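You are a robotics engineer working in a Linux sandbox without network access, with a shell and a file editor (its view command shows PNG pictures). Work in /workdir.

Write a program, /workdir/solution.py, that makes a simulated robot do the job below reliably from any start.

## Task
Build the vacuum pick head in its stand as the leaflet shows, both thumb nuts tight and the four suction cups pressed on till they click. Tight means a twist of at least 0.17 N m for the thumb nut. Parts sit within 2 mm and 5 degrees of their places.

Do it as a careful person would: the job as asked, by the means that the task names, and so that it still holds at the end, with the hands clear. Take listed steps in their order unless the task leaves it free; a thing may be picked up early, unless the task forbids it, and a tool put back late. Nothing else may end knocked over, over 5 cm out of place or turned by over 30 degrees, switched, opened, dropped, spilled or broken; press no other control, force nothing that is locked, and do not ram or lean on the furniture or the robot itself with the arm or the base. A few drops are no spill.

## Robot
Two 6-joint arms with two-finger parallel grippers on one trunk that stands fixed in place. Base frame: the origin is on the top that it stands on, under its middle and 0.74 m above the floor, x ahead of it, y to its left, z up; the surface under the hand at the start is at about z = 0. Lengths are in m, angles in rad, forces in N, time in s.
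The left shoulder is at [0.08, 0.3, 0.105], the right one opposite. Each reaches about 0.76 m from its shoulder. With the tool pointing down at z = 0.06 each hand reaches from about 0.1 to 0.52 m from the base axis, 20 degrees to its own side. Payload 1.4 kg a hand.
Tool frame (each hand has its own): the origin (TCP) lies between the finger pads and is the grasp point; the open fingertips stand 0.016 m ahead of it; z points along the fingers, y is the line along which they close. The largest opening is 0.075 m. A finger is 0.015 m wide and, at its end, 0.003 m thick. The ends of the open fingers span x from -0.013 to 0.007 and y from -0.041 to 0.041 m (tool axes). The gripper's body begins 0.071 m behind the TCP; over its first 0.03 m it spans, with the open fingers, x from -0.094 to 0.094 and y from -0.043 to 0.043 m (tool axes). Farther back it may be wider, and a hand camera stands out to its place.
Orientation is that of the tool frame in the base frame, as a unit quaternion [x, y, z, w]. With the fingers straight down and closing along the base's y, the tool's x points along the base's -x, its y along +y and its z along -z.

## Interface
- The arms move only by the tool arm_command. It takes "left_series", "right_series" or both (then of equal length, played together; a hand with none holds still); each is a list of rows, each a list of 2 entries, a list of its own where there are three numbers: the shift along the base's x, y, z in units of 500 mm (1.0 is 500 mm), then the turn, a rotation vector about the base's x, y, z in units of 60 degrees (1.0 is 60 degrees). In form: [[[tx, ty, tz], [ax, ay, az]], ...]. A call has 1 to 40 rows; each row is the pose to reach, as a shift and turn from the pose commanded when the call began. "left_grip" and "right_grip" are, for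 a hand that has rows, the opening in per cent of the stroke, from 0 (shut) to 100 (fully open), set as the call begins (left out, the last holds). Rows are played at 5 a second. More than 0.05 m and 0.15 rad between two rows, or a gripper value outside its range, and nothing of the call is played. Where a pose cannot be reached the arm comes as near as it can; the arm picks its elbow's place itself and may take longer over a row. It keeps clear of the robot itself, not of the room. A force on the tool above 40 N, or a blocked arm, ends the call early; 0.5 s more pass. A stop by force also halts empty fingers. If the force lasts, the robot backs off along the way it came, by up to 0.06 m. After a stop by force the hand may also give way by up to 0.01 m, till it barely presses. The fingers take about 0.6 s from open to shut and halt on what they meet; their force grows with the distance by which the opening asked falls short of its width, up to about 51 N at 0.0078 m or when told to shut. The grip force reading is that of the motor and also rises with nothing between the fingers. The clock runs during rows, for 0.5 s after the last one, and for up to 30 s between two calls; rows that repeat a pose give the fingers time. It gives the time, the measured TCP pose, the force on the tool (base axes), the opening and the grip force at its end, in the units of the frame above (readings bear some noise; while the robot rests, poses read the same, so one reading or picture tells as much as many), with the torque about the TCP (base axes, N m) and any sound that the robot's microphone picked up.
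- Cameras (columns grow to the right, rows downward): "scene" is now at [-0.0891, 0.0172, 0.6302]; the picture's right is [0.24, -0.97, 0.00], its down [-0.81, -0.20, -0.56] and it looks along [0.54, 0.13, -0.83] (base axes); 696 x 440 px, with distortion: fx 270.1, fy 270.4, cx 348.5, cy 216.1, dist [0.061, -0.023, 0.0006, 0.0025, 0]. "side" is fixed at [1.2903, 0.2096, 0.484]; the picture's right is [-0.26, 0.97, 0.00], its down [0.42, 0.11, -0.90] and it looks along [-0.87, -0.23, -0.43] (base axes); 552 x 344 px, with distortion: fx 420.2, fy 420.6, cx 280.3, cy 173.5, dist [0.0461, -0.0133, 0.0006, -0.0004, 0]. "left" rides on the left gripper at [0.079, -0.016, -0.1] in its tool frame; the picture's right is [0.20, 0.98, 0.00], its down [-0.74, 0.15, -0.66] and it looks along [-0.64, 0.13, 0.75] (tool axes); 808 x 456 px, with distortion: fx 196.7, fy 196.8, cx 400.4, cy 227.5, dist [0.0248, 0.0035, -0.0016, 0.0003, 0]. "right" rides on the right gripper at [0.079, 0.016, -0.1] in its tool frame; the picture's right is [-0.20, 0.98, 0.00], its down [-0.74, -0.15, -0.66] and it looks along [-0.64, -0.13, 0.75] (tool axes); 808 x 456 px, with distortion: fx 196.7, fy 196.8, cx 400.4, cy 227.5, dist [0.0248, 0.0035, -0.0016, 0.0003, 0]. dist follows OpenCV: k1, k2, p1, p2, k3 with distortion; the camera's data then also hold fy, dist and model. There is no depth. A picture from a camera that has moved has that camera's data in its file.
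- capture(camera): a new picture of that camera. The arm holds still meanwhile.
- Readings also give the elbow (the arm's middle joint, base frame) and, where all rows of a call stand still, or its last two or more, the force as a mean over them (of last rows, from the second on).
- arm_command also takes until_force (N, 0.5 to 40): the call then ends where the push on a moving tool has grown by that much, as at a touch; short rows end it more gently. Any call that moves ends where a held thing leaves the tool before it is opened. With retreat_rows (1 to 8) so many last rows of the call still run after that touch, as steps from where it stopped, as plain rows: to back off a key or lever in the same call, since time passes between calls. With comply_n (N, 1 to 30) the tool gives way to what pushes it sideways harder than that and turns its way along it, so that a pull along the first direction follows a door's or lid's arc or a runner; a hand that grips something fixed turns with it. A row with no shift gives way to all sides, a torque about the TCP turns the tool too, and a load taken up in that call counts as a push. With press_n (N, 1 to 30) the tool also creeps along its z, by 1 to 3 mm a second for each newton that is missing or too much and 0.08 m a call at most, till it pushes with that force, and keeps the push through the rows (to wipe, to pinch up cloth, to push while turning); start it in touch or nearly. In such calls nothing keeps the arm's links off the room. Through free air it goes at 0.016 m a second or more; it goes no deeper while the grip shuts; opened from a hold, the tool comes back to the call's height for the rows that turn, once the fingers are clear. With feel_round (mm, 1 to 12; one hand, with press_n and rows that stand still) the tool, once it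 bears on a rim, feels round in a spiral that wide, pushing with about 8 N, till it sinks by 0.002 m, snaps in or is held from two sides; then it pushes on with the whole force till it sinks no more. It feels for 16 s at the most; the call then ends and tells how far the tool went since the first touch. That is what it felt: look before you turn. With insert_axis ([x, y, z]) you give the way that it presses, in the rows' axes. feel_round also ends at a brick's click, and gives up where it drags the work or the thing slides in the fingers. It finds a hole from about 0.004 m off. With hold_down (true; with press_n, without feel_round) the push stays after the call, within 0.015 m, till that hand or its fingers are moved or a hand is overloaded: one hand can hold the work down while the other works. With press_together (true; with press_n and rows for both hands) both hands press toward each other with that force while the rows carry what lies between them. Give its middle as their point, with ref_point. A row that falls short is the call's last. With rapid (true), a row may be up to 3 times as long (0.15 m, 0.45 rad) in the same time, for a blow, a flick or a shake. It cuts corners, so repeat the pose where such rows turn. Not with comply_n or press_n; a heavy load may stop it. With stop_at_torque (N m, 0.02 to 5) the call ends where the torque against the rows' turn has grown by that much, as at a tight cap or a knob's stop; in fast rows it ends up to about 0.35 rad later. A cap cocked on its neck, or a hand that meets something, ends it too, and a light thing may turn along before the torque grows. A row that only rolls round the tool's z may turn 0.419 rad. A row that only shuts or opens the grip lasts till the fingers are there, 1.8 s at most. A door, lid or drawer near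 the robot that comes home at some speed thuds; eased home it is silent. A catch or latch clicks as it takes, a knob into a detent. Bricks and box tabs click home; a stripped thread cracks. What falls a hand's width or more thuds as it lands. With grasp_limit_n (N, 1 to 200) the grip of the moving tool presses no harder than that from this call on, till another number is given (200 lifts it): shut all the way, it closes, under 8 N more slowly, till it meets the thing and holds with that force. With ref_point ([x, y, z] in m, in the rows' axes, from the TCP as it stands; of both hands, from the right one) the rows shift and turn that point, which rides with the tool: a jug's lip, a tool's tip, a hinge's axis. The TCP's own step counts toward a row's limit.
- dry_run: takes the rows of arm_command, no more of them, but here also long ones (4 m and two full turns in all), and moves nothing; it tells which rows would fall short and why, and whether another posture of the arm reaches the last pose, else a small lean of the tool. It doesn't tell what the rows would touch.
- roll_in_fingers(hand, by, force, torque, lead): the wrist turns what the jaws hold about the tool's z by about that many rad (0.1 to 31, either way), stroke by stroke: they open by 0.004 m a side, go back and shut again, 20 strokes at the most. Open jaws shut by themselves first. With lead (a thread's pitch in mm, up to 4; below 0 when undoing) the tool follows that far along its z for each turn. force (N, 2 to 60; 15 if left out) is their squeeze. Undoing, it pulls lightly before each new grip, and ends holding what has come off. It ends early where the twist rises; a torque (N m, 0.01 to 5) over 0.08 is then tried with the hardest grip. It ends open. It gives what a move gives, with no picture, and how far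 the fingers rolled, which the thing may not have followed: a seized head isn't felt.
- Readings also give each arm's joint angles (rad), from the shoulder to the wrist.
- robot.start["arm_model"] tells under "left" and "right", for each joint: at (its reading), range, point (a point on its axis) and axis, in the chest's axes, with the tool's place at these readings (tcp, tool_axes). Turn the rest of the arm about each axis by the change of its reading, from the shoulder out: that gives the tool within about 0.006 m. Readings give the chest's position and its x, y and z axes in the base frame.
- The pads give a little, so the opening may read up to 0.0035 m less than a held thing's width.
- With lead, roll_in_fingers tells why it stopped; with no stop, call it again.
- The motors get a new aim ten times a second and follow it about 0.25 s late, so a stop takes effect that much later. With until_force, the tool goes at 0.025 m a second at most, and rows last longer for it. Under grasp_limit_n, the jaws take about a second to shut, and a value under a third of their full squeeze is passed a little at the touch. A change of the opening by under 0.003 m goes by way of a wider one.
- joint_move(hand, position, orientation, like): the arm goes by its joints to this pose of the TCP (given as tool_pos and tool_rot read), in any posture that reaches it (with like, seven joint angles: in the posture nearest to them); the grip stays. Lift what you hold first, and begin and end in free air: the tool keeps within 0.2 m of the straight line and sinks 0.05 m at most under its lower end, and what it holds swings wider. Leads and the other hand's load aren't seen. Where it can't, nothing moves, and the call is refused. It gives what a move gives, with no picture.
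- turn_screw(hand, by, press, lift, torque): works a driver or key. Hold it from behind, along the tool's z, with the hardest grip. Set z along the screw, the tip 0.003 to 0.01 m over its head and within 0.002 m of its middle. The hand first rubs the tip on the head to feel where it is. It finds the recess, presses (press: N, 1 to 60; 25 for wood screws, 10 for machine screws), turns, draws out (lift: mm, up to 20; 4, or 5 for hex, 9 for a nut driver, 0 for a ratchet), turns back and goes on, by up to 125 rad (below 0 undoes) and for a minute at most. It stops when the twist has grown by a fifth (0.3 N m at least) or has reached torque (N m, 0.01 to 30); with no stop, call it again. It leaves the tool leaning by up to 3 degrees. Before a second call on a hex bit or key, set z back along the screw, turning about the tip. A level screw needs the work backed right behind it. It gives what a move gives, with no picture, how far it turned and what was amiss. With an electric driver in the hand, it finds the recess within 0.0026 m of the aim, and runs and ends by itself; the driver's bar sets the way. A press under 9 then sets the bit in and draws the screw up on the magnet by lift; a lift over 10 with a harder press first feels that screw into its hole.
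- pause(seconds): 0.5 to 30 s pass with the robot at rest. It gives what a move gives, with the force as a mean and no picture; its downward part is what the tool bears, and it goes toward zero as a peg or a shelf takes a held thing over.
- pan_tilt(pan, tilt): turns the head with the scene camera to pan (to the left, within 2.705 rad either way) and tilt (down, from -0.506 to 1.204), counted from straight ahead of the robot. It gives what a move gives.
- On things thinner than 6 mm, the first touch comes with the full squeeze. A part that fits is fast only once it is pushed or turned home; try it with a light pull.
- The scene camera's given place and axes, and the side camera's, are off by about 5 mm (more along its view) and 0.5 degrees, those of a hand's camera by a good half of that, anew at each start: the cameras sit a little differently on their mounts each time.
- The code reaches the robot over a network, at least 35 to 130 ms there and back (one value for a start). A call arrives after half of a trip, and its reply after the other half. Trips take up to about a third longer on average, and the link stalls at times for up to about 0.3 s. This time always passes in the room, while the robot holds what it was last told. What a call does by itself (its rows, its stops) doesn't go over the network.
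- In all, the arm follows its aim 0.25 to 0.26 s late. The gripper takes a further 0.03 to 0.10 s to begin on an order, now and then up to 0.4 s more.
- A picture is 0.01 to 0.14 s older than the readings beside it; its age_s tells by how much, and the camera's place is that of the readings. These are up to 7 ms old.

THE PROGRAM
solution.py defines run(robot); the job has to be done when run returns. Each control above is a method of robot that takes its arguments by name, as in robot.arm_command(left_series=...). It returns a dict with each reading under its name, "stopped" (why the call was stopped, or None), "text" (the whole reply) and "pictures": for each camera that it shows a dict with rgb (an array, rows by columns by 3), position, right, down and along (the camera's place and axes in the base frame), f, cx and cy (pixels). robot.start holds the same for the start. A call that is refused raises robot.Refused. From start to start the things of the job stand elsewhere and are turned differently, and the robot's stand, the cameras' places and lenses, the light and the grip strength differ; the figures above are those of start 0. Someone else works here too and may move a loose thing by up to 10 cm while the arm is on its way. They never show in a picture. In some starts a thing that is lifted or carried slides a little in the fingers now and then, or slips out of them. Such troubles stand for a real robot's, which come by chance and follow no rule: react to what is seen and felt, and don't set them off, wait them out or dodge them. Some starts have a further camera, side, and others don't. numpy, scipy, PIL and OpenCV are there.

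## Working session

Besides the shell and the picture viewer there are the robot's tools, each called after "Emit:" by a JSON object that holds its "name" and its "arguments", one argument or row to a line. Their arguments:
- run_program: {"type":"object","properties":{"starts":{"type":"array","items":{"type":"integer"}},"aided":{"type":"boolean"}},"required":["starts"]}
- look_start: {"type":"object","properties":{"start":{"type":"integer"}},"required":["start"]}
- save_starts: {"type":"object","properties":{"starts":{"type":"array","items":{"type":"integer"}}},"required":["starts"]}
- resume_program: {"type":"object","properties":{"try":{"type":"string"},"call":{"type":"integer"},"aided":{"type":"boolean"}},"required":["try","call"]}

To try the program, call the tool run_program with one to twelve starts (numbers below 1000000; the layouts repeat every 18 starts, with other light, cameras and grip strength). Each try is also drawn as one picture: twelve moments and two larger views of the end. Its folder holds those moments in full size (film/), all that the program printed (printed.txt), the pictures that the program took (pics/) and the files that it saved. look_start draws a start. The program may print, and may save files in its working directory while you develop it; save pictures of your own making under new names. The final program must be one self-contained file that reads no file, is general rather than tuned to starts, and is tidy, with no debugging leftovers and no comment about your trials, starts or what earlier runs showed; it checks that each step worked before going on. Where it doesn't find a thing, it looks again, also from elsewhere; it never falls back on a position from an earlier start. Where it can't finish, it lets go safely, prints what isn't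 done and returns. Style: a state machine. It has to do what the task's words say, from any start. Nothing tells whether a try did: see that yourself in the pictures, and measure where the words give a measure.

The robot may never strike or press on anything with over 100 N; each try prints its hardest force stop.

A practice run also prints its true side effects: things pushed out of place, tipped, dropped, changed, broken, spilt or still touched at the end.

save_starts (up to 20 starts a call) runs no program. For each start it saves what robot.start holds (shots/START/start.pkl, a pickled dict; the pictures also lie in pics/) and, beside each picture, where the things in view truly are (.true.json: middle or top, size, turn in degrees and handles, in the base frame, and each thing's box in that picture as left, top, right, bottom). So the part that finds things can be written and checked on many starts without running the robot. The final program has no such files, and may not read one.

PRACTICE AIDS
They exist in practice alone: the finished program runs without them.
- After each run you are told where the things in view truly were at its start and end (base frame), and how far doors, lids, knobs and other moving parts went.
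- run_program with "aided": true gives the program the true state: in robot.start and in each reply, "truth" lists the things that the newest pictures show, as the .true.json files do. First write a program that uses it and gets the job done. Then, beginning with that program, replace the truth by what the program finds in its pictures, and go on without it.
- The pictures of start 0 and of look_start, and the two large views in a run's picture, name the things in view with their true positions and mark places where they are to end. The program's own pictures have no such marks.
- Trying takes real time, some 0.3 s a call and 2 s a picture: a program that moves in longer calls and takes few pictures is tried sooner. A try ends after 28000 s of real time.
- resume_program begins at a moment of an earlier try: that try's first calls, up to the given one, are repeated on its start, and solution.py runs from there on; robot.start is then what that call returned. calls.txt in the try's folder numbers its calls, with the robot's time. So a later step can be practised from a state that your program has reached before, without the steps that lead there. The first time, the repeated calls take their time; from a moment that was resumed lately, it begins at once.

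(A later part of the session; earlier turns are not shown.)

Emit:
{"name": "run_program", "arguments": {
  "starts": [198,199,200,204,205,206,207,208,209,210,212,214],
  "aided": true
}}

```text
start 198: the program ran to its end; ended at 1516 s after 749 calls; force stops 0; side effects: none; picture: runs/027_start198/film.png
truly, at the start (base frame, m): vacuum bar middle [0.77, 0.018, 0.045], turned -180.0 degrees; keeper plate middle [0.71, 0.205, 0.018], turned -144.0 degrees; cup stem middle [0.291, -0.096, 0.036], turned -160.0 degrees; cup stem middle [0.244, -0.113, 0.036], turned -160.0 degrees; cup stem middle [0.197, -0.13, 0.036], turned -160.0 degrees; cup stem middle [0.15, -0.147, 0.036], turned -160.0 degrees; suction cup middle [0.274, 0.011, 0.021], turned -167.0 degrees; suction cup middle [0.226, -0.001, 0.021], turned -167.0 degrees; suction cup middle [0.177, -0.012, 0.021], turned -167.0 degrees; suction cup middle [0.128, -0.023, 0.021], turned -167.0 degrees; thumb nut middle [0.312, 0.145, 0.008], turned -114.0 degrees; thumb nut middle [0.208, 0.099, 0.008], turned -52.0 degrees; stem block middle [0.221, -0.121, 0.01], turned -160.0 degrees; leaflet middle [0.595, -0.322, 0.133], turned 180.0 degrees; peg board middle [0.201, -0.006, 0.008], turned -167.0 degrees; plate rest middle [0.71, 0.205, 0.007], turned -144.0 degrees
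truly, at the end (base frame, m): vacuum bar middle [0.52, 0.055, 0.056], turned 180.0 degrees; keeper plate middle [0.52, 0.055, 0.075], turned 180.0 degrees; cup stem middle [0.472, 0.055, 0.083], turned -121.0 degrees; cup stem middle [0.504, 0.055, 0.083], turned -124.0 degrees; cup stem middle [0.536, 0.055, 0.083], turned -115.0 degrees; cup stem middle [0.568, 0.055, 0.082], turned -101.0 degrees; suction cup middle [0.472, 0.055, 0.114], turned -134.0 degrees; suction cup middle [0.504, 0.055, 0.114], turned -133.0 degrees; suction cup middle [0.536, 0.055, 0.114], turned -124.0 degrees; suction cup middle [0.568, 0.055, 0.114], turned -103.0 degrees; thumb nut middle [0.432, 0.055, 0.087], turned -79.0 degrees; thumb nut middle [0.608, 0.055, 0.087], turned -50.0 degrees; stem block middle [0.221, -0.122, 0.01], turned -160.0 degrees; peg board middle [0.201, -0.005, 0.008], turned -167.0 degrees; leaflet middle [0.595, -0.322, 0.133], turned 180.0 degrees
=== END None #749 t1516 real3588

start 199: the program ran to its end; ended at 1655 s after 742 calls; force stops 0; side effects: none; picture: runs/027_start199/film.png
truly, at the start (base frame, m): vacuum bar middle [0.727, -0.02, 0.045], turned -165.0 degrees; keeper plate middle [0.807, 0.17, 0.018], turned -160.0 degrees; cup stem middle [0.254, -0.093, 0.036], turned -150.0 degrees; cup stem middle [0.211, -0.118, 0.036], turned -150.0 degrees; cup stem middle [0.167, -0.143, 0.036], turned -150.0 degrees; cup stem middle [0.124, -0.168, 0.036], turned -150.0 degrees; suction cup middle [0.335, 0.034, 0.021], turned -173.0 degrees; suction cup middle [0.285, 0.027, 0.021], turned -173.0 degrees; suction cup middle [0.236, 0.021, 0.021], turned -173.0 degrees; suction cup middle [0.186, 0.014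, 0.021], turned -173.0 degrees; thumb nut middle [0.291, 0.145, 0.008], turned -79.0 degrees; thumb nut middle [0.244, 0.209, 0.008], turned -55.0 degrees; leaflet middle [0.621, -0.266, 0.133], turned 174.0 degrees; peg board middle [0.26, 0.024, 0.008], turned -173.0 degrees; stem block middle [0.189, -0.13, 0.01], turned -150.0 degrees; plate rest middle [0.807, 0.17, 0.007], turned -160.0 degrees
truly, at the end (base frame, m): vacuum bar middle [0.52, 0.055, 0.056], turned 180.0 degrees; keeper plate middle [0.52, 0.056, 0.075], turned 180.0 degrees; cup stem middle [0.504, 0.056, 0.083], turned -113.0 degrees; cup stem middle [0.536, 0.056, 0.083], turned -104.0 degrees; cup stem middle [0.567, 0.056, 0.082], turned -100.0 degrees; cup stem middle [0.472, 0.056, 0.083], turned -47.0 degrees; suction cup middle [0.472, 0.056, 0.114], turned -159.0 degrees; suction cup middle [0.504, 0.056, 0.114], turned -151.0 degrees; suction cup middle [0.536, 0.056, 0.114], turned -141.0 degrees; suction cup middle [0.567, 0.056, 0.114], turned -130.0 degrees; thumb nut middle [0.608, 0.055, 0.087], turned -123.0 degrees; thumb nut middle [0.432, 0.055, 0.087], turned -98.0 degrees; stem block middle [0.189, -0.131, 0.01], turned -150.0 degrees; peg board middle [0.261, 0.026, 0.008], turned -173.0 degrees; leaflet middle [0.621, -0.266, 0.133], turned 174.0 degrees
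=== END None #742 t1655 real3865

start 200: the program ran to its end; ended at 1030 s after 423 calls; force stops 0; side effects: none; picture: runs/027_start200/film.png
truly, at the start (base frame, m): vacuum bar middle [0.7, 0.446, 0.045], turned -152.0 degrees; keeper plate middle [0.6, 0.55, 0.018], turned -97.0 degrees; cup stem middle [0.368, 0.058, 0.036], turned -120.0 degrees; cup stem middle [0.343, 0.014, 0.036], turned -120.0 degrees; cup stem middle [0.318, -0.029, 0.036], turned -120.0 degrees; cup stem middle [0.293, -0.072, 0.036], turned -120.0 degrees; suction cup middle [0.31, 0.102, 0.021], turned -137.0 degrees; suction cup middle [0.274, 0.067, 0.021], turned -137.0 degrees; suction cup middle [0.237, 0.033, 0.021], turned -137.0 degrees; suction cup middle [0.201, -0.001, 0.021], turned -137.0 degrees; thumb nut middle [0.122, 0.228, 0.008], turned -36.0 degrees; thumb nut middle [0.137, -0.027, 0.008], turned -67.0 degrees; peg board middle [0.255, 0.05, 0.008], turned -137.0 degrees; stem block middle [0.331, -0.007, 0.01], turned -120.0 degrees; plate rest middle [0.6, 0.55, 0.007], turned -97.0 degrees; bar rest middle [0.7, 0.446, 0.017], turned -152.0 degrees
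truly, at the end (base frame, m): vacuum bar middle [0.399, 0.265, 0.056], turned -135.0 degrees; keeper plate middle [0.4, 0.265, 0.075], turned -135.0 degrees; cup stem middle [0.366, 0.231, 0.083], turned -35.0 degrees; cup stem middle [0.388, 0.253, 0.083], turned -35.0 degrees; cup stem middle [0.411, 0.276, 0.083], turned -22.0 degrees; cup stem middle [0.433, 0.298, 0.083], turned -56.0 degrees; suction cup middle [0.31, 0.102, 0.021], turned -137.0 degrees; suction cup middle [0.274, 0.067, 0.021], turned -137.0 degrees; suction cup middle [0.237, 0.033, 0.021], turned -137.0 degrees; suction cup middle [0.201, -0.001, 0.021], turned -137.0 degrees; thumb nut middle [0.414, 0.11, 0.008], turned 111.0 degrees; thumb nut middle [0.337, 0.203, 0.089], turned 99.0 degrees; stem block middle [0.331, -0.008, 0.01], turned -120.0 degrees; peg board middle [0.255, 0.05, 0.008], turned -137.0 degrees
release: the nut isn't where it was thought to be
approach: the nut isn't where it was thought to be
approach: the nut isn't where it was thought to be
approach: the nut isn't where it was thought to be
approach: the nut isn't where it was thought to be
approach: the nut isn't where it was thought to be
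approach: the nut isn't where it was thought to be
approach: the nut isn't where it was thought to be
approach: the nut isn't where it was thought to be
approach: the nut isn't where it was thought to be
Not done: 1 nut to fit, 4 cup to fit, 2 nut to tighten
=== END None #423 t1030 real2070

start 204: the simulator could not run this start; take another

start 205: the program ran to its end; ended at 1255 s after 528 calls; force stops 0; side effects: none; picture: runs/027_start205/film.png
truly, at the start (base frame, m): vacuum bar middle [0.623, 0.506, 0.045], turned -111.0 degrees; keeper plate middle [0.513, 0.629, 0.018], turned -154.0 degrees; cup stem middle [0.269, 0.042, 0.036], turned -151.0 degrees; cup stem middle [0.225, 0.018, 0.036], turned -151.0 degrees; cup stem middle [0.181, -0.006, 0.036], turned -151.0 degrees; cup stem middle [0.137, -0.03, 0.036], turned -151.0 degrees; suction cup middle [0.19, 0.16, 0.021], turned -138.0 degrees; suction cup middle [0.153, 0.126, 0.021], turned -138.0 degrees; suction cup middle [0.116, 0.093, 0.021], turned -138.0 degrees; suction cup middle [0.079, 0.059, 0.021], turned -138.0 degrees; thumb nut middle [0.094, 0.189, 0.008], turned -72.0 degrees; thumb nut middle [-0.013, 0.222, 0.008], turned -52.0 degrees; leaflet middle [0.453, 0.014, 0.133], turned -135.0 degrees; stem block middle [0.203, 0.006, 0.01], turned -151.0 degrees; bar rest middle [0.623, 0.506, 0.017], turned -111.0 degrees; peg board middle [0.135, 0.109, 0.008], turned -138.0 degrees
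truly, at the end (base frame, m): vacuum bar middle [0.329, 0.336, 0.056], turned -135.0 degrees; keeper plate middle [0.328, 0.336, 0.075], turned -136.0 degrees; cup stem middle [0.295, 0.302, 0.083], turned -71.0 degrees; cup stem middle [0.317, 0.324, 0.083], turned -67.0 degrees; cup stem middle [0.34, 0.347, 0.083], turned -54.0 degrees; cup stem middle [0.362, 0.369, 0.082], turned -72.0 degrees; suction cup middle [0.295, 0.302, 0.114], turned -90.0 degrees; suction cup middle [0.317, 0.324, 0.114], turned 29.0 degrees; suction cup middle [0.34, 0.347, 0.114], turned -53.0 degrees; suction cup middle [0.362, 0.369, 0.114], turned 20.0 degrees; thumb nut middle [0.391, 0.398, 0.087], turned 45.0 degrees; thumb nut middle [0.266, 0.274, 0.087], turned 19.0 degrees; stem block middle [0.203, 0.006, 0.01], turned -151.0 degrees; leaflet middle [0.453, 0.014, 0.133], turned -135.0 degrees; peg board middle [0.135, 0.11, 0.008], turned -138.0 degrees
=== END None #528 t1255 real3104

start 206: the program ran to its end; ended at 1257 s after 567 calls; force stops 0; side effects: none; picture: runs/027_start206/film.png
truly, at the start (base frame, m): vacuum bar middle [0.711, 0.381, 0.045], turned -130.0 degrees; keeper plate middle [0.507, 0.508, 0.018], turned -162.0 degrees; cup stem middle [0.42, 0.094, 0.036], turned -137.0 degrees; cup stem middle [0.383, 0.06, 0.036], turned -137.0 degrees; cup stem middle [0.346, 0.026, 0.036], turned -137.0 degrees; cup stem middle [0.31, -0.008, 0.036], turned -137.0 degrees; suction cup middle [0.279, 0.064, 0.021], turned -150.0 degrees; suction cup middle [0.235, 0.039, 0.021], turned -150.0 degrees; suction cup middle [0.192, 0.014, 0.021], turned -150.0 degrees; suction cup middle [0.149, -0.011, 0.021], turned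 -150.0 degrees; thumb nut middle [0.163, 0.203, 0.008], turned -60.0 degrees; thumb nut middle [0.113, 0.066, 0.008], turned -11.0 degrees; plate rest middle [0.507, 0.508, 0.007], turned -162.0 degrees; stem block middle [0.365, 0.043, 0.01], turned -137.0 degrees; bar rest middle [0.711, 0.381, 0.017], turned -130.0 degrees; peg board middle [0.214, 0.026, 0.008], turned -150.0 degrees
truly, at the end (base frame, m): vacuum bar middle [0.4, 0.265, 0.056], turned -135.0 degrees; keeper plate middle [0.399, 0.266, 0.075], turned -135.0 degrees; cup stem middle [0.366, 0.232, 0.083], turned -70.0 degrees; cup stem middle [0.388, 0.254, 0.083], turned -58.0 degrees; cup stem middle [0.411, 0.277, 0.083], turned -57.0 degrees; cup stem middle [0.433, 0.299, 0.082], turned -84.0 degrees; suction cup middle [0.366, 0.232, 0.114], turned -64.0 degrees; suction cup middle [0.388, 0.254, 0.114], turned -50.0 degrees; suction cup middle [0.411, 0.277, 0.114], turned -46.0 degrees; suction cup middle [0.433, 0.299, 0.114], turned -74.0 degrees; thumb nut middle [0.337, 0.203, 0.087], turned -147.0 degrees; thumb nut middle [0.462, 0.327, 0.087], turned 24.0 degrees; peg board middle [0.213, 0.027, 0.008], turned -150.0 degrees; stem block middle [0.365, 0.044, 0.01], turned -137.0 degrees
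=== END None #567 t1257 real2854

start 207: the program ran to its end; ended at 1408 s after 569 calls; force stops 0; side effects: none; picture: runs/027_start207/film.png
truly, at the start (base frame, m): vacuum bar middle [0.377, 0.284, 0.045], turned -91.0 degrees; keeper plate middle [0.233, 0.31, 0.018], turned -93.0 degrees; cup stem middle [0.298, -0.146, 0.036], turned -81.0 degrees; cup stem middle [0.306, -0.196, 0.036], turned -81.0 degrees; cup stem middle [0.315, -0.245, 0.036], turned -81.0 degrees; cup stem middle [0.323, -0.294, 0.036], turned -81.0 degrees; suction cup middle [0.23, -0.203, 0.021], turned -101.0 degrees; suction cup middle [0.221, -0.252, 0.021], turned -101.0 degrees; suction cup middle [0.211, -0.301, 0.021], turned -101.0 degrees; suction cup middle [0.202, -0.35, 0.021], turned -101.0 degrees; thumb nut middle [0.136, -0.106, 0.008], turned 31.0 degrees; thumb nut middle [0.03, -0.183, 0.008], turned 2.0 degrees; bar rest middle [0.377, 0.284, 0.017], turned -91.0 degrees; stem block middle [0.31, -0.22, 0.01], turned -81.0 degrees; plate rest middle [0.233, 0.31, 0.007], turned -93.0 degrees; peg board middle [0.216, -0.277, 0.008], turned -101.0 degrees
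truly, at the end (base frame, m): vacuum bar middle [0.195, 0.07, 0.056], turned 90.0 degrees; keeper plate middle [0.195, 0.07, 0.075], turned 90.0 degrees; cup stem middle [0.195, 0.022, 0.083], turned -28.0 degrees; cup stem middle [0.195, 0.054, 0.083], turned -25.0 degrees; cup stem middle [0.195, 0.086, 0.083], turned -23.0 degrees; cup stem middle [0.195, 0.117, 0.082], turned -11.0 degrees; suction cup middle [0.195, 0.022, 0.114], turned -3.0 degrees; suction cup middle [0.195, 0.054, 0.114], turned -97.0 degrees; suction cup middle [0.195, 0.086, 0.114], turned -119.0 degrees; suction cup middle [0.195, 0.117, 0.114], turned -99.0 degrees; thumb nut middle [0.195, -0.018, 0.087], turned 126.0 degrees; thumb nut middle [0.195, 0.158, 0.087], turned -14.0 degrees; peg board middle [0.216, -0.276, 0.008], turned -100.0 degrees; stem block middle [0.31, -0.22, 0.01], turned -81.0 degrees; plate rest middle [0.233, 0.31, 0.007], turned -93.0 degrees; leaflet middle [0.546, -0.041, 0.133], turned -88.0 degrees
=== END None #569 t1408 real3196

start 208: the program ran to its end; ended at 1546 s after 829 calls; force stops 0; side effects: none; picture: runs/027_start208/film.png
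truly, at the start (base frame, m): vacuum bar middle [0.751, -0.025, 0.045], turned -169.0 degrees; keeper plate middle [0.744, 0.188, 0.018], turned -141.0 degrees; cup stem middle [0.255, -0.124, 0.036], turned 153.0 degrees; cup stem middle [0.211, -0.101, 0.036], turned 153.0 degrees; cup stem middle [0.166, -0.079, 0.036], turned 153.0 degrees; cup stem middle [0.121, -0.056, 0.036], turned 153.0 degrees; suction cup middle [0.303, 0.042, 0.021], turned -173.0 degrees; suction cup middle [0.253, 0.036, 0.021], turned -173.0 degrees; suction cup middle [0.203, 0.03, 0.021], turned -173.0 degrees; suction cup middle [0.154, 0.024, 0.021], turned -173.0 degrees; thumb nut middle [0.37, 0.207, 0.008], turned -115.0 degrees; thumb nut middle [0.255, 0.097, 0.008], turned -127.0 degrees; leaflet middle [0.604, -0.319, 0.133], turned -175.0 degrees; stem block middle [0.188, -0.09, 0.01], turned 153.0 degrees; peg board middle [0.228, 0.033, 0.008], turned -173.0 degrees; plate rest middle [0.744, 0.188, 0.007], turned -141.0 degrees
truly, at the end (base frame, m): vacuum bar middle [0.52, 0.055, 0.056], turned 180.0 degrees; keeper plate middle [0.519, 0.055, 0.075], turned 180.0 degrees; cup stem middle [0.567, 0.055, 0.083], turned -124.0 degrees; cup stem middle [0.535, 0.055, 0.083], turned -146.0 degrees; cup stem middle [0.503, 0.055, 0.083], turned -123.0 degrees; cup stem middle [0.472, 0.055, 0.083], turned -145.0 degrees; suction cup middle [0.303, 0.042, 0.021], turned -173.0 degrees; suction cup middle [0.253, 0.036, 0.021], turned -173.0 degrees; suction cup middle [0.203, 0.03, 0.021], turned -173.0 degrees; suction cup middle [0.154, 0.024, 0.021], turned -173.0 degrees; thumb nut middle [0.608, 0.055, 0.09], turned -115.0 degrees; thumb nut middle [0.432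, 0.055, 0.087], turned 19.0 degrees; stem block middle [0.188, -0.09, 0.01], turned 153.0 degrees; peg board middle [0.228, 0.033, 0.008], turned -173.0 degrees; leaflet middle [0.604, -0.319, 0.133], turned -175.0 degrees
insert: the nut doesn't go into its seat
screw: stopped in row 3 (left hand): the held thing left the tool; the commanded pose is now the measured one
screw: the fingers don't hold the part as they should
reach_nut: no hand can turn the nut
reach_nut: no hand can turn the nut
reach_nut: no hand can turn the nut
reach_nut: no hand can turn the nut
reach_nut: no hand can turn the nut
reach_nut: no hand can turn the nut
reach_nut: no hand can turn the nut
reach_nut: no hand can turn the nut
Not done: 4 cup to fit, 2 nut to tighten
=== END None #829 t1524 real3846

start 209: the program ran to its end; ended at 1589 s after 742 calls; force stops 0; side effects: none; picture: runs/027_start209/film.png
truly, at the start (base frame, m): vacuum bar middle [0.739, 0.022, 0.045], turned 144.0 degrees; keeper plate middle [0.694, 0.201, 0.018], turned 148.0 degrees; cup stem middle [0.209, -0.094, 0.036], turned 174.0 degrees; cup stem middle [0.16, -0.089, 0.036], turned 174.0 degrees; cup stem middle [0.11, -0.084, 0.036], turned 174.0 degrees; cup stem middle [0.06, -0.079, 0.036], turned 174.0 degrees; suction cup middle [0.333, -0.004, 0.021], turned 156.0 degrees; suction cup middle [0.288, 0.017, 0.021], turned 156.0 degrees; suction cup middle [0.242, 0.037, 0.021], turned 156.0 degrees; suction cup middle [0.197, 0.058, 0.021], turned 156.0 degrees; thumb nut middle [0.223, 0.239, 0.008], turned -129.0 degrees; thumb nut middle [0.11, 0.071, 0.008], turned -122.0 degrees; leaflet middle [0.528, -0.225, 0.133], turned -177.0 degrees; peg board middle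 [0.265, 0.027, 0.008], turned 156.0 degrees; plate rest middle [0.694, 0.201, 0.007], turned 148.0 degrees; stem block middle [0.135, -0.086, 0.01], turned 174.0 degrees
truly, at the end (base frame, m): vacuum bar middle [0.47, 0.105, 0.056], turned 180.0 degrees; keeper plate middle [0.469, 0.105, 0.075], turned 180.0 degrees; cup stem middle [0.517, 0.105, 0.082], turned -129.0 degrees; cup stem middle [0.486, 0.105, 0.083], turned -114.0 degrees; cup stem middle [0.454, 0.105, 0.083], turned -128.0 degrees; cup stem middle [0.422, 0.106, 0.083], turned -103.0 degrees; suction cup middle [0.517, 0.105, 0.114], turned 171.0 degrees; suction cup middle [0.486, 0.105, 0.114], turned 172.0 degrees; suction cup middle [0.454, 0.105, 0.114], turned -176.0 degrees; suction cup middle [0.422, 0.106, 0.114], turned -163.0 degrees; thumb nut middle [0.558, 0.105, 0.087], turned 117.0 degrees; thumb nut middle [0.382, 0.105, 0.087], turned -77.0 degrees; stem block middle [0.134, -0.086, 0.01], turned 175.0 degrees; leaflet middle [0.528, -0.225, 0.133], turned -177.0 degrees; peg board middle [0.265, 0.028, 0.008], turned 155.0 degrees
screw: the fingers don't hold the part as they should
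=== END None #742 t1589 real3594

start 210: the program ran to its end; ended at 1191 s after 511 calls; force stops 0; side effects: none; picture: runs/027_start210/film.png
truly, at the start (base frame, m): vacuum bar middle [0.696, 0.339, 0.045], turned -122.0 degrees; keeper plate middle [0.448, 0.527, 0.018], turned -133.0 degrees; cup stem middle [0.406, 0.049, 0.036], turned -136.0 degrees; cup stem middle [0.37, 0.014, 0.036], turned -136.0 degrees; cup stem middle [0.334, -0.021, 0.036], turned -136.0 degrees; cup stem middle [0.298, -0.055, 0.036], turned -136.0 degrees; suction cup middle [0.279, 0.097, 0.021], turned -132.0 degrees; suction cup middle [0.246, 0.06, 0.021], turned -132.0 degrees; suction cup middle [0.212, 0.023, 0.021], turned -132.0 degrees; suction cup middle [0.178, -0.014, 0.021], turned -132.0 degrees; thumb nut middle [0.248, 0.168, 0.008], turned -31.0 degrees; thumb nut middle [0.162, 0.152, 0.008], turned -74.0 degrees; plate rest middle [0.448, 0.527, 0.007], turned -133.0 degrees; stem block middle [0.352, -0.003, 0.01], turned -136.0 degrees; bar rest middle [0.696, 0.339, 0.017], turned -122.0 degrees; peg board middle [0.229, 0.042, 0.008], turned -132.0 degrees
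truly, at the end (base frame, m): vacuum bar middle [0.4, 0.265, 0.056], turned -135.0 degrees; keeper plate middle [0.4, 0.266, 0.075], turned -135.0 degrees; cup stem middle [0.366, 0.232, 0.083], turned -84.0 degrees; cup stem middle [0.388, 0.254, 0.083], turned -103.0 degrees; cup stem middle [0.411, 0.277, 0.083], turned -92.0 degrees; cup stem middle [0.433, 0.299, 0.082], turned -91.0 degrees; suction cup middle [0.366, 0.232, 0.114], turned -63.0 degrees; suction cup middle [0.388, 0.254, 0.114], turned -80.0 degrees; suction cup middle [0.411, 0.277, 0.114], turned -57.0 degrees; suction cup middle [0.433, 0.299, 0.114], turned -65.0 degrees; thumb nut middle [0.337, 0.203, 0.087], turned -35.0 degrees; thumb nut middle [0.462, 0.327, 0.087], turned -94.0 degrees; stem block middle [0.351, -0.003, 0.01], turned -136.0 degrees; peg board middle [0.228, 0.044, 0.008], turned -132.0 degrees; leaflet middle [0.551, -0.059, 0.133], turned -124.0 degrees
=== END None #511 t1191 real2739

start 212: the program ran to its end; ended at 1404 s after 556 calls; force stops 0; side effects: none; picture: runs/027_start212/film.png
truly, at the start (base frame, m): vacuum bar middle [0.347, 0.26, 0.045], turned -65.0 degrees; keeper plate middle [0.162, 0.366, 0.018], turned -96.0 degrees; cup stem middle [0.345, -0.126, 0.036], turned -74.0 degrees; cup stem middle [0.359, -0.174, 0.036], turned -74.0 degrees; cup stem middle [0.373, -0.222, 0.036], turned -74.0 degrees; cup stem middle [0.387, -0.27, 0.036], turned -74.0 degrees; suction cup middle [0.264, -0.13, 0.021], turned -96.0 degrees; suction cup middle [0.259, -0.179, 0.021], turned -96.0 degrees; suction cup middle [0.255, -0.229, 0.021], turned -96.0 degrees; suction cup middle [0.25, -0.279, 0.021], turned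 -96.0 degrees; thumb nut middle [0.085, -0.177, 0.008], turned 4.0 degrees; thumb nut middle [0.169, -0.29, 0.008], turned 1.0 degrees; bar rest middle [0.347, 0.26, 0.017], turned -65.0 degrees; stem block middle [0.366, -0.198, 0.01], turned -74.0 degrees; peg board middle [0.257, -0.204, 0.008], turned -96.0 degrees; plate rest middle [0.162, 0.366, 0.007], turned -96.0 degrees
truly, at the end (base frame, m): vacuum bar middle [0.195, 0.07, 0.056], turned -90.0 degrees; keeper plate middle [0.194, 0.069, 0.075], turned 90.0 degrees; cup stem middle [0.195, 0.022, 0.083], turned -18.0 degrees; cup stem middle [0.195, 0.054, 0.083], turned -79.0 degrees; cup stem middle [0.195, 0.085, 0.083], turned -7.0 degrees; cup stem middle [0.195, 0.117, 0.082], turned -17.0 degrees; suction cup middle [0.195, 0.022, 0.114], turned -48.0 degrees; suction cup middle [0.195, 0.054, 0.114], turned -26.0 degrees; suction cup middle [0.195, 0.085, 0.114], turned -94.0 degrees; suction cup middle [0.195, 0.117, 0.114], turned -90.0 degrees; thumb nut middle [0.195, 0.158, 0.087], turned 42.0 degrees; thumb nut middle [0.195, -0.018, 0.087], turned 29.0 degrees; peg board middle [0.256, -0.204, 0.008], turned -96.0 degrees; stem block middle [0.365, -0.197, 0.01], turned -74.0 degrees; plate rest middle [0.162, 0.366, 0.007], turned -96.0 degrees
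bring: the stem isn't where it was thought to be
=== END None #556 t1404 real3178

start 214: the program ran to its end; ended at 1368 s after 619 calls; force stops 0; side effects: none; picture: runs/027_start214/film.png
truly, at the start (base frame, m): vacuum bar middle [0.776, 0.012, 0.045], turned 176.0 degrees; keeper plate middle [0.639, 0.191, 0.018], turned 153.0 degrees; cup stem middle [0.344, -0.021, 0.036], turned -161.0 degrees; cup stem middle [0.296, -0.037, 0.036], turned -161.0 degrees; cup stem middle [0.249, -0.053, 0.036], turned -161.0 degrees; cup stem middle [0.202, -0.07, 0.036], turned -161.0 degrees; suction cup middle [0.274, 0.082, 0.021], turned -174.0 degrees; suction cup middle [0.225, 0.077, 0.021], turned -174.0 degrees; suction cup middle [0.175, 0.072, 0.021], turned -174.0 degrees; suction cup middle [0.125, 0.066, 0.021], turned -174.0 degrees; thumb nut middle [0.295, 0.232, 0.008], turned -66.0 degrees; thumb nut middle [0.237, 0.158, 0.008], turned -89.0 degrees; plate rest middle [0.639, 0.191, 0.007], turned 153.0 degrees; leaflet middle [0.581, -0.233, 0.133], turned 179.0 degrees; stem block middle [0.273, -0.045, 0.01], turned -161.0 degrees; peg board middle [0.2, 0.074, 0.008], turned -174.0 degrees
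truly, at the end (base frame, m): vacuum bar middle [0.47, 0.105, 0.056], turned 180.0 degrees; keeper plate middle [0.47, 0.106, 0.075], turned 180.0 degrees; cup stem middle [0.423, 0.105, 0.083], turned -144.0 degrees; cup stem middle [0.454, 0.105, 0.083], turned -124.0 degrees; cup stem middle [0.486, 0.105, 0.083], turned -124.0 degrees; cup stem middle [0.518, 0.105, 0.082], turned -117.0 degrees; suction cup middle [0.423, 0.105, 0.114], turned -147.0 degrees; suction cup middle [0.454, 0.105, 0.114], turned -147.0 degrees; suction cup middle [0.486, 0.105, 0.114], turned -156.0 degrees; suction cup middle [0.518, 0.105, 0.114], turned -153.0 degrees; thumb nut middle [0.558, 0.105, 0.087], turned -150.0 degrees; thumb nut middle [0.382, 0.105, 0.087], turned -117.0 degrees; stem block middle [0.272, -0.044, 0.01], turned -161.0 degrees; leaflet middle [0.581, -0.233, 0.133], turned 179.0 degrees; peg board middle [0.2, 0.077, 0.008], turned -174.0 degrees
=== END None #619 t1368 real3222
```

```bash
cd /workdir/dev; cat /tmp/s0; cat st.sh sl.sh; grep -n "^===\|^release\|^carry" ../runs/027_start200/trace.txt | sed -n 38,70p
```

```text
bar rest WRONG 39 1.16(12) 1.12(118) 1.07(100) 1.04(0) 1.03(108) 0.99(139)
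bar rest ok 17 1.44(120) 1.45(12) 1.65(122) 1.71(137) 1.73(14) 1.75(10)
block WRONG 28 1.24(135) 1.14(12) 0.98(100) 0.97(104) 0.94(139) 0.94(124)
block ok 28 1.65(133) 1.67(122) 1.67(126) 1.74(113) 1.75(108) 1.75(130)
board WRONG 28 1.23(102) 1.22(137) 1.22(133) 1.22(128) 1.22(126) 1.22(118)
board ok 28 1.52(122) 1.53(135) 1.64(104) 1.65(4) 1.65(14) 1.68(130)
leaflet WRONG 4 1.39(100) 0.71(0) 0.57(118) 0.57(108)
leaflet ok 24 1.19(126) 1.41(10) 1.54(104) 1.55(139) 1.71(128) 1.72(111)
nut WRONG 28 1.32(120) 1.18(128) 1.15(139) 1.12(2) 1.09(118) 1.09(12)
nut ok 56 1.46(133) 1.51(135) 1.54(8) 1.54(106) 1.55(2) 1.55(100)
plate rest WRONG 38 1.21(108) 1.21(16) 1.21(6) 1.2(137) 1.2(126) 1.2(10)
plate rest ok 18 0.88(113) 1.04(111) 1.05(104) 1.18(14) 1.18(122) 1.21(139)
stand WRONG 28 0.94(102) 0.9(8) 0.88(0) 0.83(120) 0.82(135) 0.81(133)
stand ok 28 1.62(14) 1.62(111) 1.64(4) 1.66(128) 1.69(12) 1.69(130)
#!/bin/bash
# st.sh RUN FROMCALL NLINES [width]
grep -v "miss\[" /workdir/runs/$1*/trace.txt | sed 's/dq\[[^]]*\] //; s/ x\[[^]]*\]//; s/ cpu.*//; s/; the commanded pose.*//; s/approached as far as the arm can//; s/{.grasp_limit_n.: \([0-9]*\)}/g\1/; s/ real[0-9]*//' | awk -v n=$2 -v m=$3 '$0 ~ "#"n" " && !s {s=NR} s && NR<s+m' | cut -c1-${4:-150}
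#!/bin/bash
# sl.sh RUN sed-range [width]
sed -n "$2" /workdir/runs/$1*/trace.txt | grep -v "miss\[" | sed 's/dq\[[^]]*\] //; s/ x\[[^]]*\]//; s/ cpu.*//; s/; the commanded pose.*//; s/{.grasp_limit_n.: \([0-9]*\)}/g\1/; s/ real[0-9]*//; s/lag\[[^]]*\] //; s/jump\[[^]]*\]\[[^]]*\]//; s/{.stop_at_torque[^}]*}//; s/ up\[[^]]*\]//' | cut -c1-${3:-140}
411:=== bring #198 t384 real1077
419:=== insert #202 t399 real1114
441:=== release #212 t413 real1140
450:=== choose #217 t419 real1151
451:carry plate left 5.67 [-32.   0.   3.] 53 1.4 True Carry 5.7
452:=== approach #217 t419 real1156
474:=== take #228 t437 real1177
482:=== bring #232 t442 real1192
493:=== insert #238 t456 real1219
521:=== release #251 t468 real1248
530:=== choose #256 t475 real1262
531:carry nut left 1.87 [0. 0. 6.] 10 0.0 True Carry 3.8
532:=== approach #256 t475 real1268
554:=== take #267 t498 real1290
562:=== bring #271 t502 real1298
570:=== insert #275 t511 real1314
586:=== release #282 t518 real1331
595:=== choose #287 t524 real1342
596:=== reach_nut #287 t524 real1342
605:=== screw #291 t532 real1353
668:=== leave_nut #332 t714 real1620
676:=== choose #336 t720 real1635
677:carry nut left 4.45 [0. 0. 6.] -20 1.1 True Carry 4.5
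678:=== approach #336 t720 real1646
690:=== take #342 t740 real1674
698:=== bring #346 t745 real1684
706:=== insert #351 t761 real1718
724:=== release #359 t773 real1745
732:release: the nut isn't where it was thought to be
733:=== recover #364 t779 real1767
734:=== withdraw #364 t779 real1767
738:=== survey #367 t784 real1770
741:=== choose #369 t790 real1779
```

```bash
cd /workdir/dev; ./sl.sh 027_start200 '676,760p' 190; ls ../runs/027_start200/ov03[4-7]*
```

```text
=== choose #336 t720
carry nut left 4.45 [0. 0. 6.] -20 1.1 True Carry 4.5
=== approach #336 t720
  #337 t736 l n29 p[152.6 221.5 83.5] F[0 1 2] w35.9
  #338 LOOK l True sup0.89 z4.6  nu0.9
      sees nut s0.88 at[117.2 226.1 -0.0] yaw-0.5 true[122 228 8] yaw-36.0 tilt0 err[-4.8 -1.9 0.0]
  #339 t738 l n6 p[130.1 224.3 41.2] F[1 0 3] w35.9
  #340 LOOK l True sup0.93 z4.4  nu1.0
      sees nut s1.00 at[117.4 226.5 -0.0] yaw-0.5 true[122 228 8] yaw-36.0 tilt0 err[-4.6 -1.5 0.0]
  #341 t740 l n5 p[121.4 226.8 21.0] F[1 0 3] w35.9
  #342 LOOK l True sup0.91 z2.9  nu0.9
      sees nut s0.86 at[117.3 226.6 -0.0] yaw-0.5 true[122 228 8] yaw-36.0 tilt0 err[-4.7 -1.4 0.0]
=== take #342 t740
  #343 t742 l n4 p[122.1 226.9 20.0] F[1 2 3] w23.0 g30
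  #344 LOOK l True sup0.90 z1.8  nu0.7
      sees nut s0.72 at[117.3 226.7 -0.0] yaw-0.5 true[122 228 8] yaw-36.0 tilt0 err[-4.7 -1.3 0.0]
  #345 t745 l n6 p[134.8 226.2 44.2] F[0 -2 -3] w23.0
  #346 LOOK l True sup0.90 z2.4  nu0.7
      held nut s0.74 at[130.1 226.9 23.9] yaw-0.9 true[135 228 32] yaw-36.0 tilt0 err[-4.9 -1.1 -0.1]
=== bring #346 t745
  #348 t755 l n33 p[455.8 323.5 129.0] F[-7 -1 -2] w23.0
  #349 LOOK l True sup0.81 z6.2  pl0.8 st0.6 st0.7 st0.6 ba0.7 nu0.8
      held nut s0.78 at[454.2 320.5 102.3] yaw116.2 true[459 326 118] yaw81.0 tilt1 err[-4.4 -5.6 -7.7]
  #350 t761 l n3 p[456.9 323.0 125.2] F[7 2 1] w23.0
  #351 LOOK l True sup0.81 z4.0  pl0.8 st0.5 st0.6 st0.7 ba0.7 nu0.6
      held nut s0.64 at[457.3 319.1 96.4] yaw115.8 true[462 324 114] yaw81.0 tilt2 err[-4.6 -4.9 -9.6]
=== insert #351 t761
  #352 t764 l n2 p[458.1 322.3 124.7] F[4 2 0] w23.0
      nudge[-2.1 -0.4 -0.6] -> [-0.3 -0.5 -0.3] [-0.2 -0.1 -0.2]
  #353 LOOK l True sup0.81 z2.9  pl0.8 st0.7 st0.7 st0.6 ba0.7 nu0.6
      held nut s0.61 at[458.9 319.4 96.4] yaw115.9 true[463 324 114] yaw81.0 tilt2 err[-4.1 -4.6 -9.6]
  #354 t769 l n2 p[458.7 323.0 120.0] F[-1 -1 2] w23.0
   push 0 0.0 [5.5]
  #355 t770 l n2 p[458.2 322.0 116.0] F[8 3 1] w23.0
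   push 0 0.0 [1.5]
  #356 t771 l n2 p[457.1 321.7 111.6] F[-1 0 2] w23.0
   push 0 0.0 [-2.9]
  #357 t772 l n2 p[457.1 321.6 111.4] F[1 2 6] w23.0
   push 0 0.0 [-3.1]
  #358 t773 l n2 p[457.3 321.7 110.9] F[2 2 8] w23.0
   push 2 0.0 [-3.6]
  #359 LOOK l True sup0.81 z3.4  pl0.9 st0.7 st0.6 st0.7 ba0.7 nu0.7
      held nut s0.66 at[457.8 318.7 83.4] yaw115.8 true[462 324 101] yaw81.0 tilt2 err[-4.1 -5.3 -9.6]
  depth [-2.6]
=== release #359 t773
  #360 t774 l n1 p[457.0 321.8 112.0] F[2 1 3] w23.0
  #361 t776 l n2 p[457.0 321.6 112.5] F[0 0 -0] w35.0 g200
  #362 LOOK l False sup0.79 z4.1  pl0.9 st0.7 st0.7 st0.7 ba0.7 nu0.3
      sees nut s0.26 at[459.4 319.5 86.0] yaw43.8 true[337 203 89] yaw99.0 tilt0 err[122.4 116.5 5.0]
  #363 t779 l n6 p[457.4 321.5 136.9] F[-0 0 -3] w35.0
  #364 LOOK l False sup0.82 z3.8  pl0.8 st0.7 st0.8 st0.7 ba0.7 nu0.2
      sees nut s0.24 at[459.4 319.5 86.0] yaw43.8 true[337 203 89] yaw99.0 tilt0 err[122.4 116.5 5.0]
release: the nut isn't where it was thought to be
=== recover #364 t779
=== withdraw #364 t779
  #365 t781 l n1 p[457.4 321.5 138.3] F[-2 0 -3] w35.0
  #366 t782 l n2 p[457.2 321.4 138.4] F[-1 0 -3] w35.0 g200
  #367 t784 l n8 p[457.0 321.1 178.3] F[-8 -2 -4] w35.0
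=== survey #367 t784
  #368 t790 l n25 p[12.3 592.3 204.2] F[-1 6 4] w35.0
  board 1.72 [0.25  0.046] 42
=== choose #369 t790
carry nut left 2.0 [0. 0. 6.] 15 0.1 True Carry 2.0
=== approach #369 t790
  #370 t801 l n30 p[457.6 319.7 170.9] F[-9 1 -5] w36.1
  #371 LOOK l False sup0.69 z3.6  st0.5 st0.8 nu0.2
      sees nut s0.25 at[459.4 319.5 86.0] yaw43.8 true[337 203 89] yaw99.0 tilt0 err[122.4 116.5 5.0]
approach: the nut isn't where it was thought to be
=== recover #371 t801
=== withdraw #371 t801
  #372 t803 l n1 p[457.7 319.0 171.0] F[-7 -1 -4] w36.1
  #373 t804 l n2 p[457.8 319.0 171.0] F[-8 0 -5] w36.1 g200
=== survey #373 t804
  #374 t811 l n29 p[16.3 592.5 202.5] F[-1 5 4] w36.1
  board 1.72 [0.25  0.046] 42
=== choose #375 t811
carry nut left 2.28 [0. 0. 6.] 30 0.5 True Carry 2.3
=== approach #375 t811
  #376 t823 l n30 p[455.0 317.4 169.8] F[-6 1 -3] w36.1
  #377 LOOK l False sup0.77 z6.0  pl0.9 st0.6 st0.9 nu0.2
      sees nut s0.24 at[459.4 319.5 86.0] yaw43.8 true[337 203 89] yaw99.0 tilt0 err[122.4 116.5 5.0]
../runs/027_start200/ov0340.jpg
../runs/027_start200/ov0342.jpg
../runs/027_start200/ov0344.jpg
../runs/027_start200/ov0346.jpg
../runs/027_start200/ov0349.jpg
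../runs/027_start200/ov0351.jpg
../runs/027_start200/ov0353.jpg
../runs/027_start200/ov0359.jpg
../runs/027_start200/ov0362.jpg
../runs/027_start200/ov0364.jpg
../runs/027_start200/ov0371.jpg
../runs/027_start200/ov0377.jpg
```

```bash
cd /workdir/dev; grep "#349 LOOK" -A1 ../runs/027_start200/trace.txt; grep "#346 LOOK" -A1 ../runs/027_start200/trace.txt; python3 - <<'EOF'
import cv2,numpy as np
ims=[cv2.imread(f'/workdir/runs/027_start200/ov{n:04d}.jpg') for n in (346,349,351,359)]
ims=[cv2.resize(i[100:460,330:730],None,fx=1.6,fy=1.6,interpolation=cv2.INTER_CUBIC) for i in ims]
cv2.imwrite('/tmp/a.png',np.vstack([np.hstack(ims[:2]),np.hstack(ims[2:])]))
EOF
```

```text
  #349 LOOK l True sup0.81 z6.2 jump[-1.6 0.2 0.2][0.1 0.5 0.2] pl0.8 st0.6 st0.7 st0.6 ba0.7 nu0.8 cpu4.2
      held nut s0.78 at[454.2 320.5 102.3] up[2.6 -0.6] yaw116.2 x[2.4 0.7 -7.0 19.9 -23.4 -0.9] true[459 326 118] yaw81.0 tilt1 err[-4.4 -5.6 -7.7]
  #346 LOOK l True sup0.90 z2.4 jump[1.1 0.2 -0.2][0.1 -0.2 -0.4] nu0.7 cpu0.4
      held nut s0.74 at[130.1 226.9 23.9] up[0.2 0.1] yaw-0.9 x[-0.2 0.1 -0.2 -0.5 -1.0 -0.1] true[135 228 32] yaw-36.0 tilt0 err[-4.9 -1.1 -0.1]
```

View /tmp/a.png

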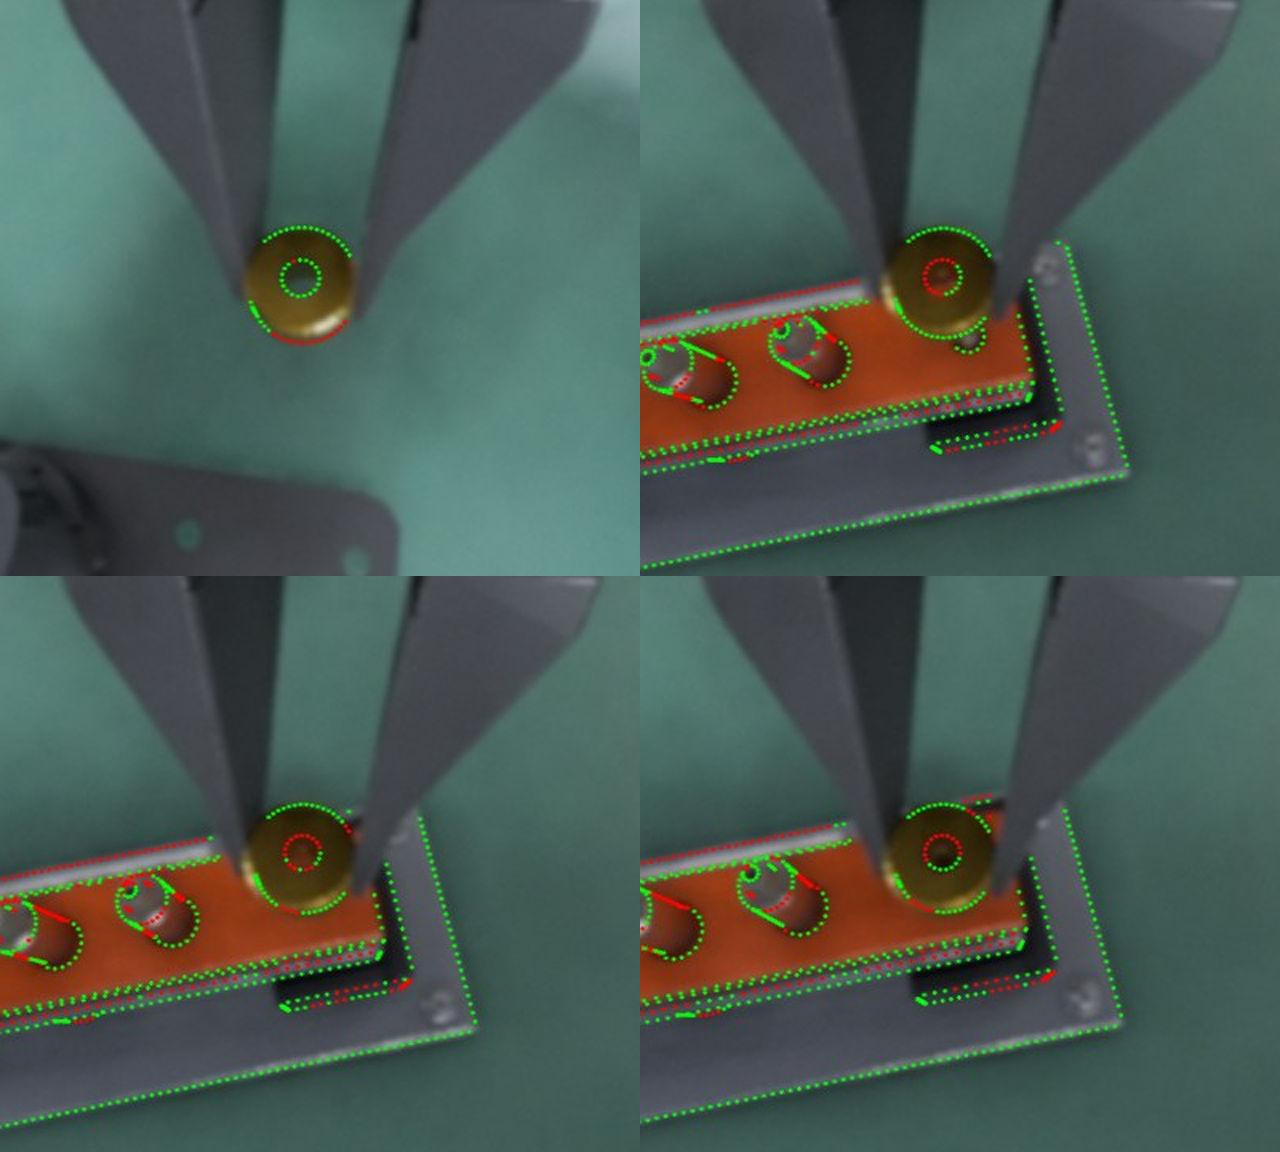

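```bash
cd /workdir/dev; grep -n "^===\|^[a-z_]*:\|^carry\|^strokes" ../runs/027_start208/trace.txt | sed -n 46,80p | cut -c1-150
```

```text
357:=== approach #172 t306 real792
373:=== shift #180 t324 real825
385:=== choose #187 t335 real847
386:carry plate left 5.9 [-20.   0.   3.] 56 1.2 True Carry 5.9
387:=== approach #187 t335 real852
407:=== take #197 t350 real886
415:=== bring #201 t356 real904
426:=== insert #208 t376 real957
466:=== release #227 t406 real1024
475:=== choose #232 t413 real1039
476:carry nut left 2.14 [0. 0. 6.] 30 0.5 True Carry 2.1
477:=== approach #232 t413 real1050
489:=== take #238 t426 real1070
497:=== bring #242 t431 real1081
505:=== insert #246 t440 real1095
597:=== release #288 t479 real1194
606:=== choose #293 t485 real1207
607:=== reach_nut #293 t485 real1207
608:strokes left 25 42 -108 -33
616:=== screw #297 t491 real1220
707:=== leave_nut #356 t720 real1592
715:=== choose #360 t726 real1604
716:carry nut left 4.21 [0. 0. 6.] 50 1.0 True Carry 4.2
717:=== approach #360 t726 real1617
731:=== take #367 t747 real1639
739:=== bring #371 t752 real1652
747:=== insert #375 t763 real1668
956:insert: the nut doesn't go into its seat
957:=== recover #471 t865 real1989
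961:=== bring #473 t868 real1994
969:=== insert #477 t875 real2011
1089:=== release #532 t942 real2224
1098:=== choose #537 t947 real2250
1099:=== reach_nut #537 t947 real2250
1100:strokes left 50 -19 -59 -19
```

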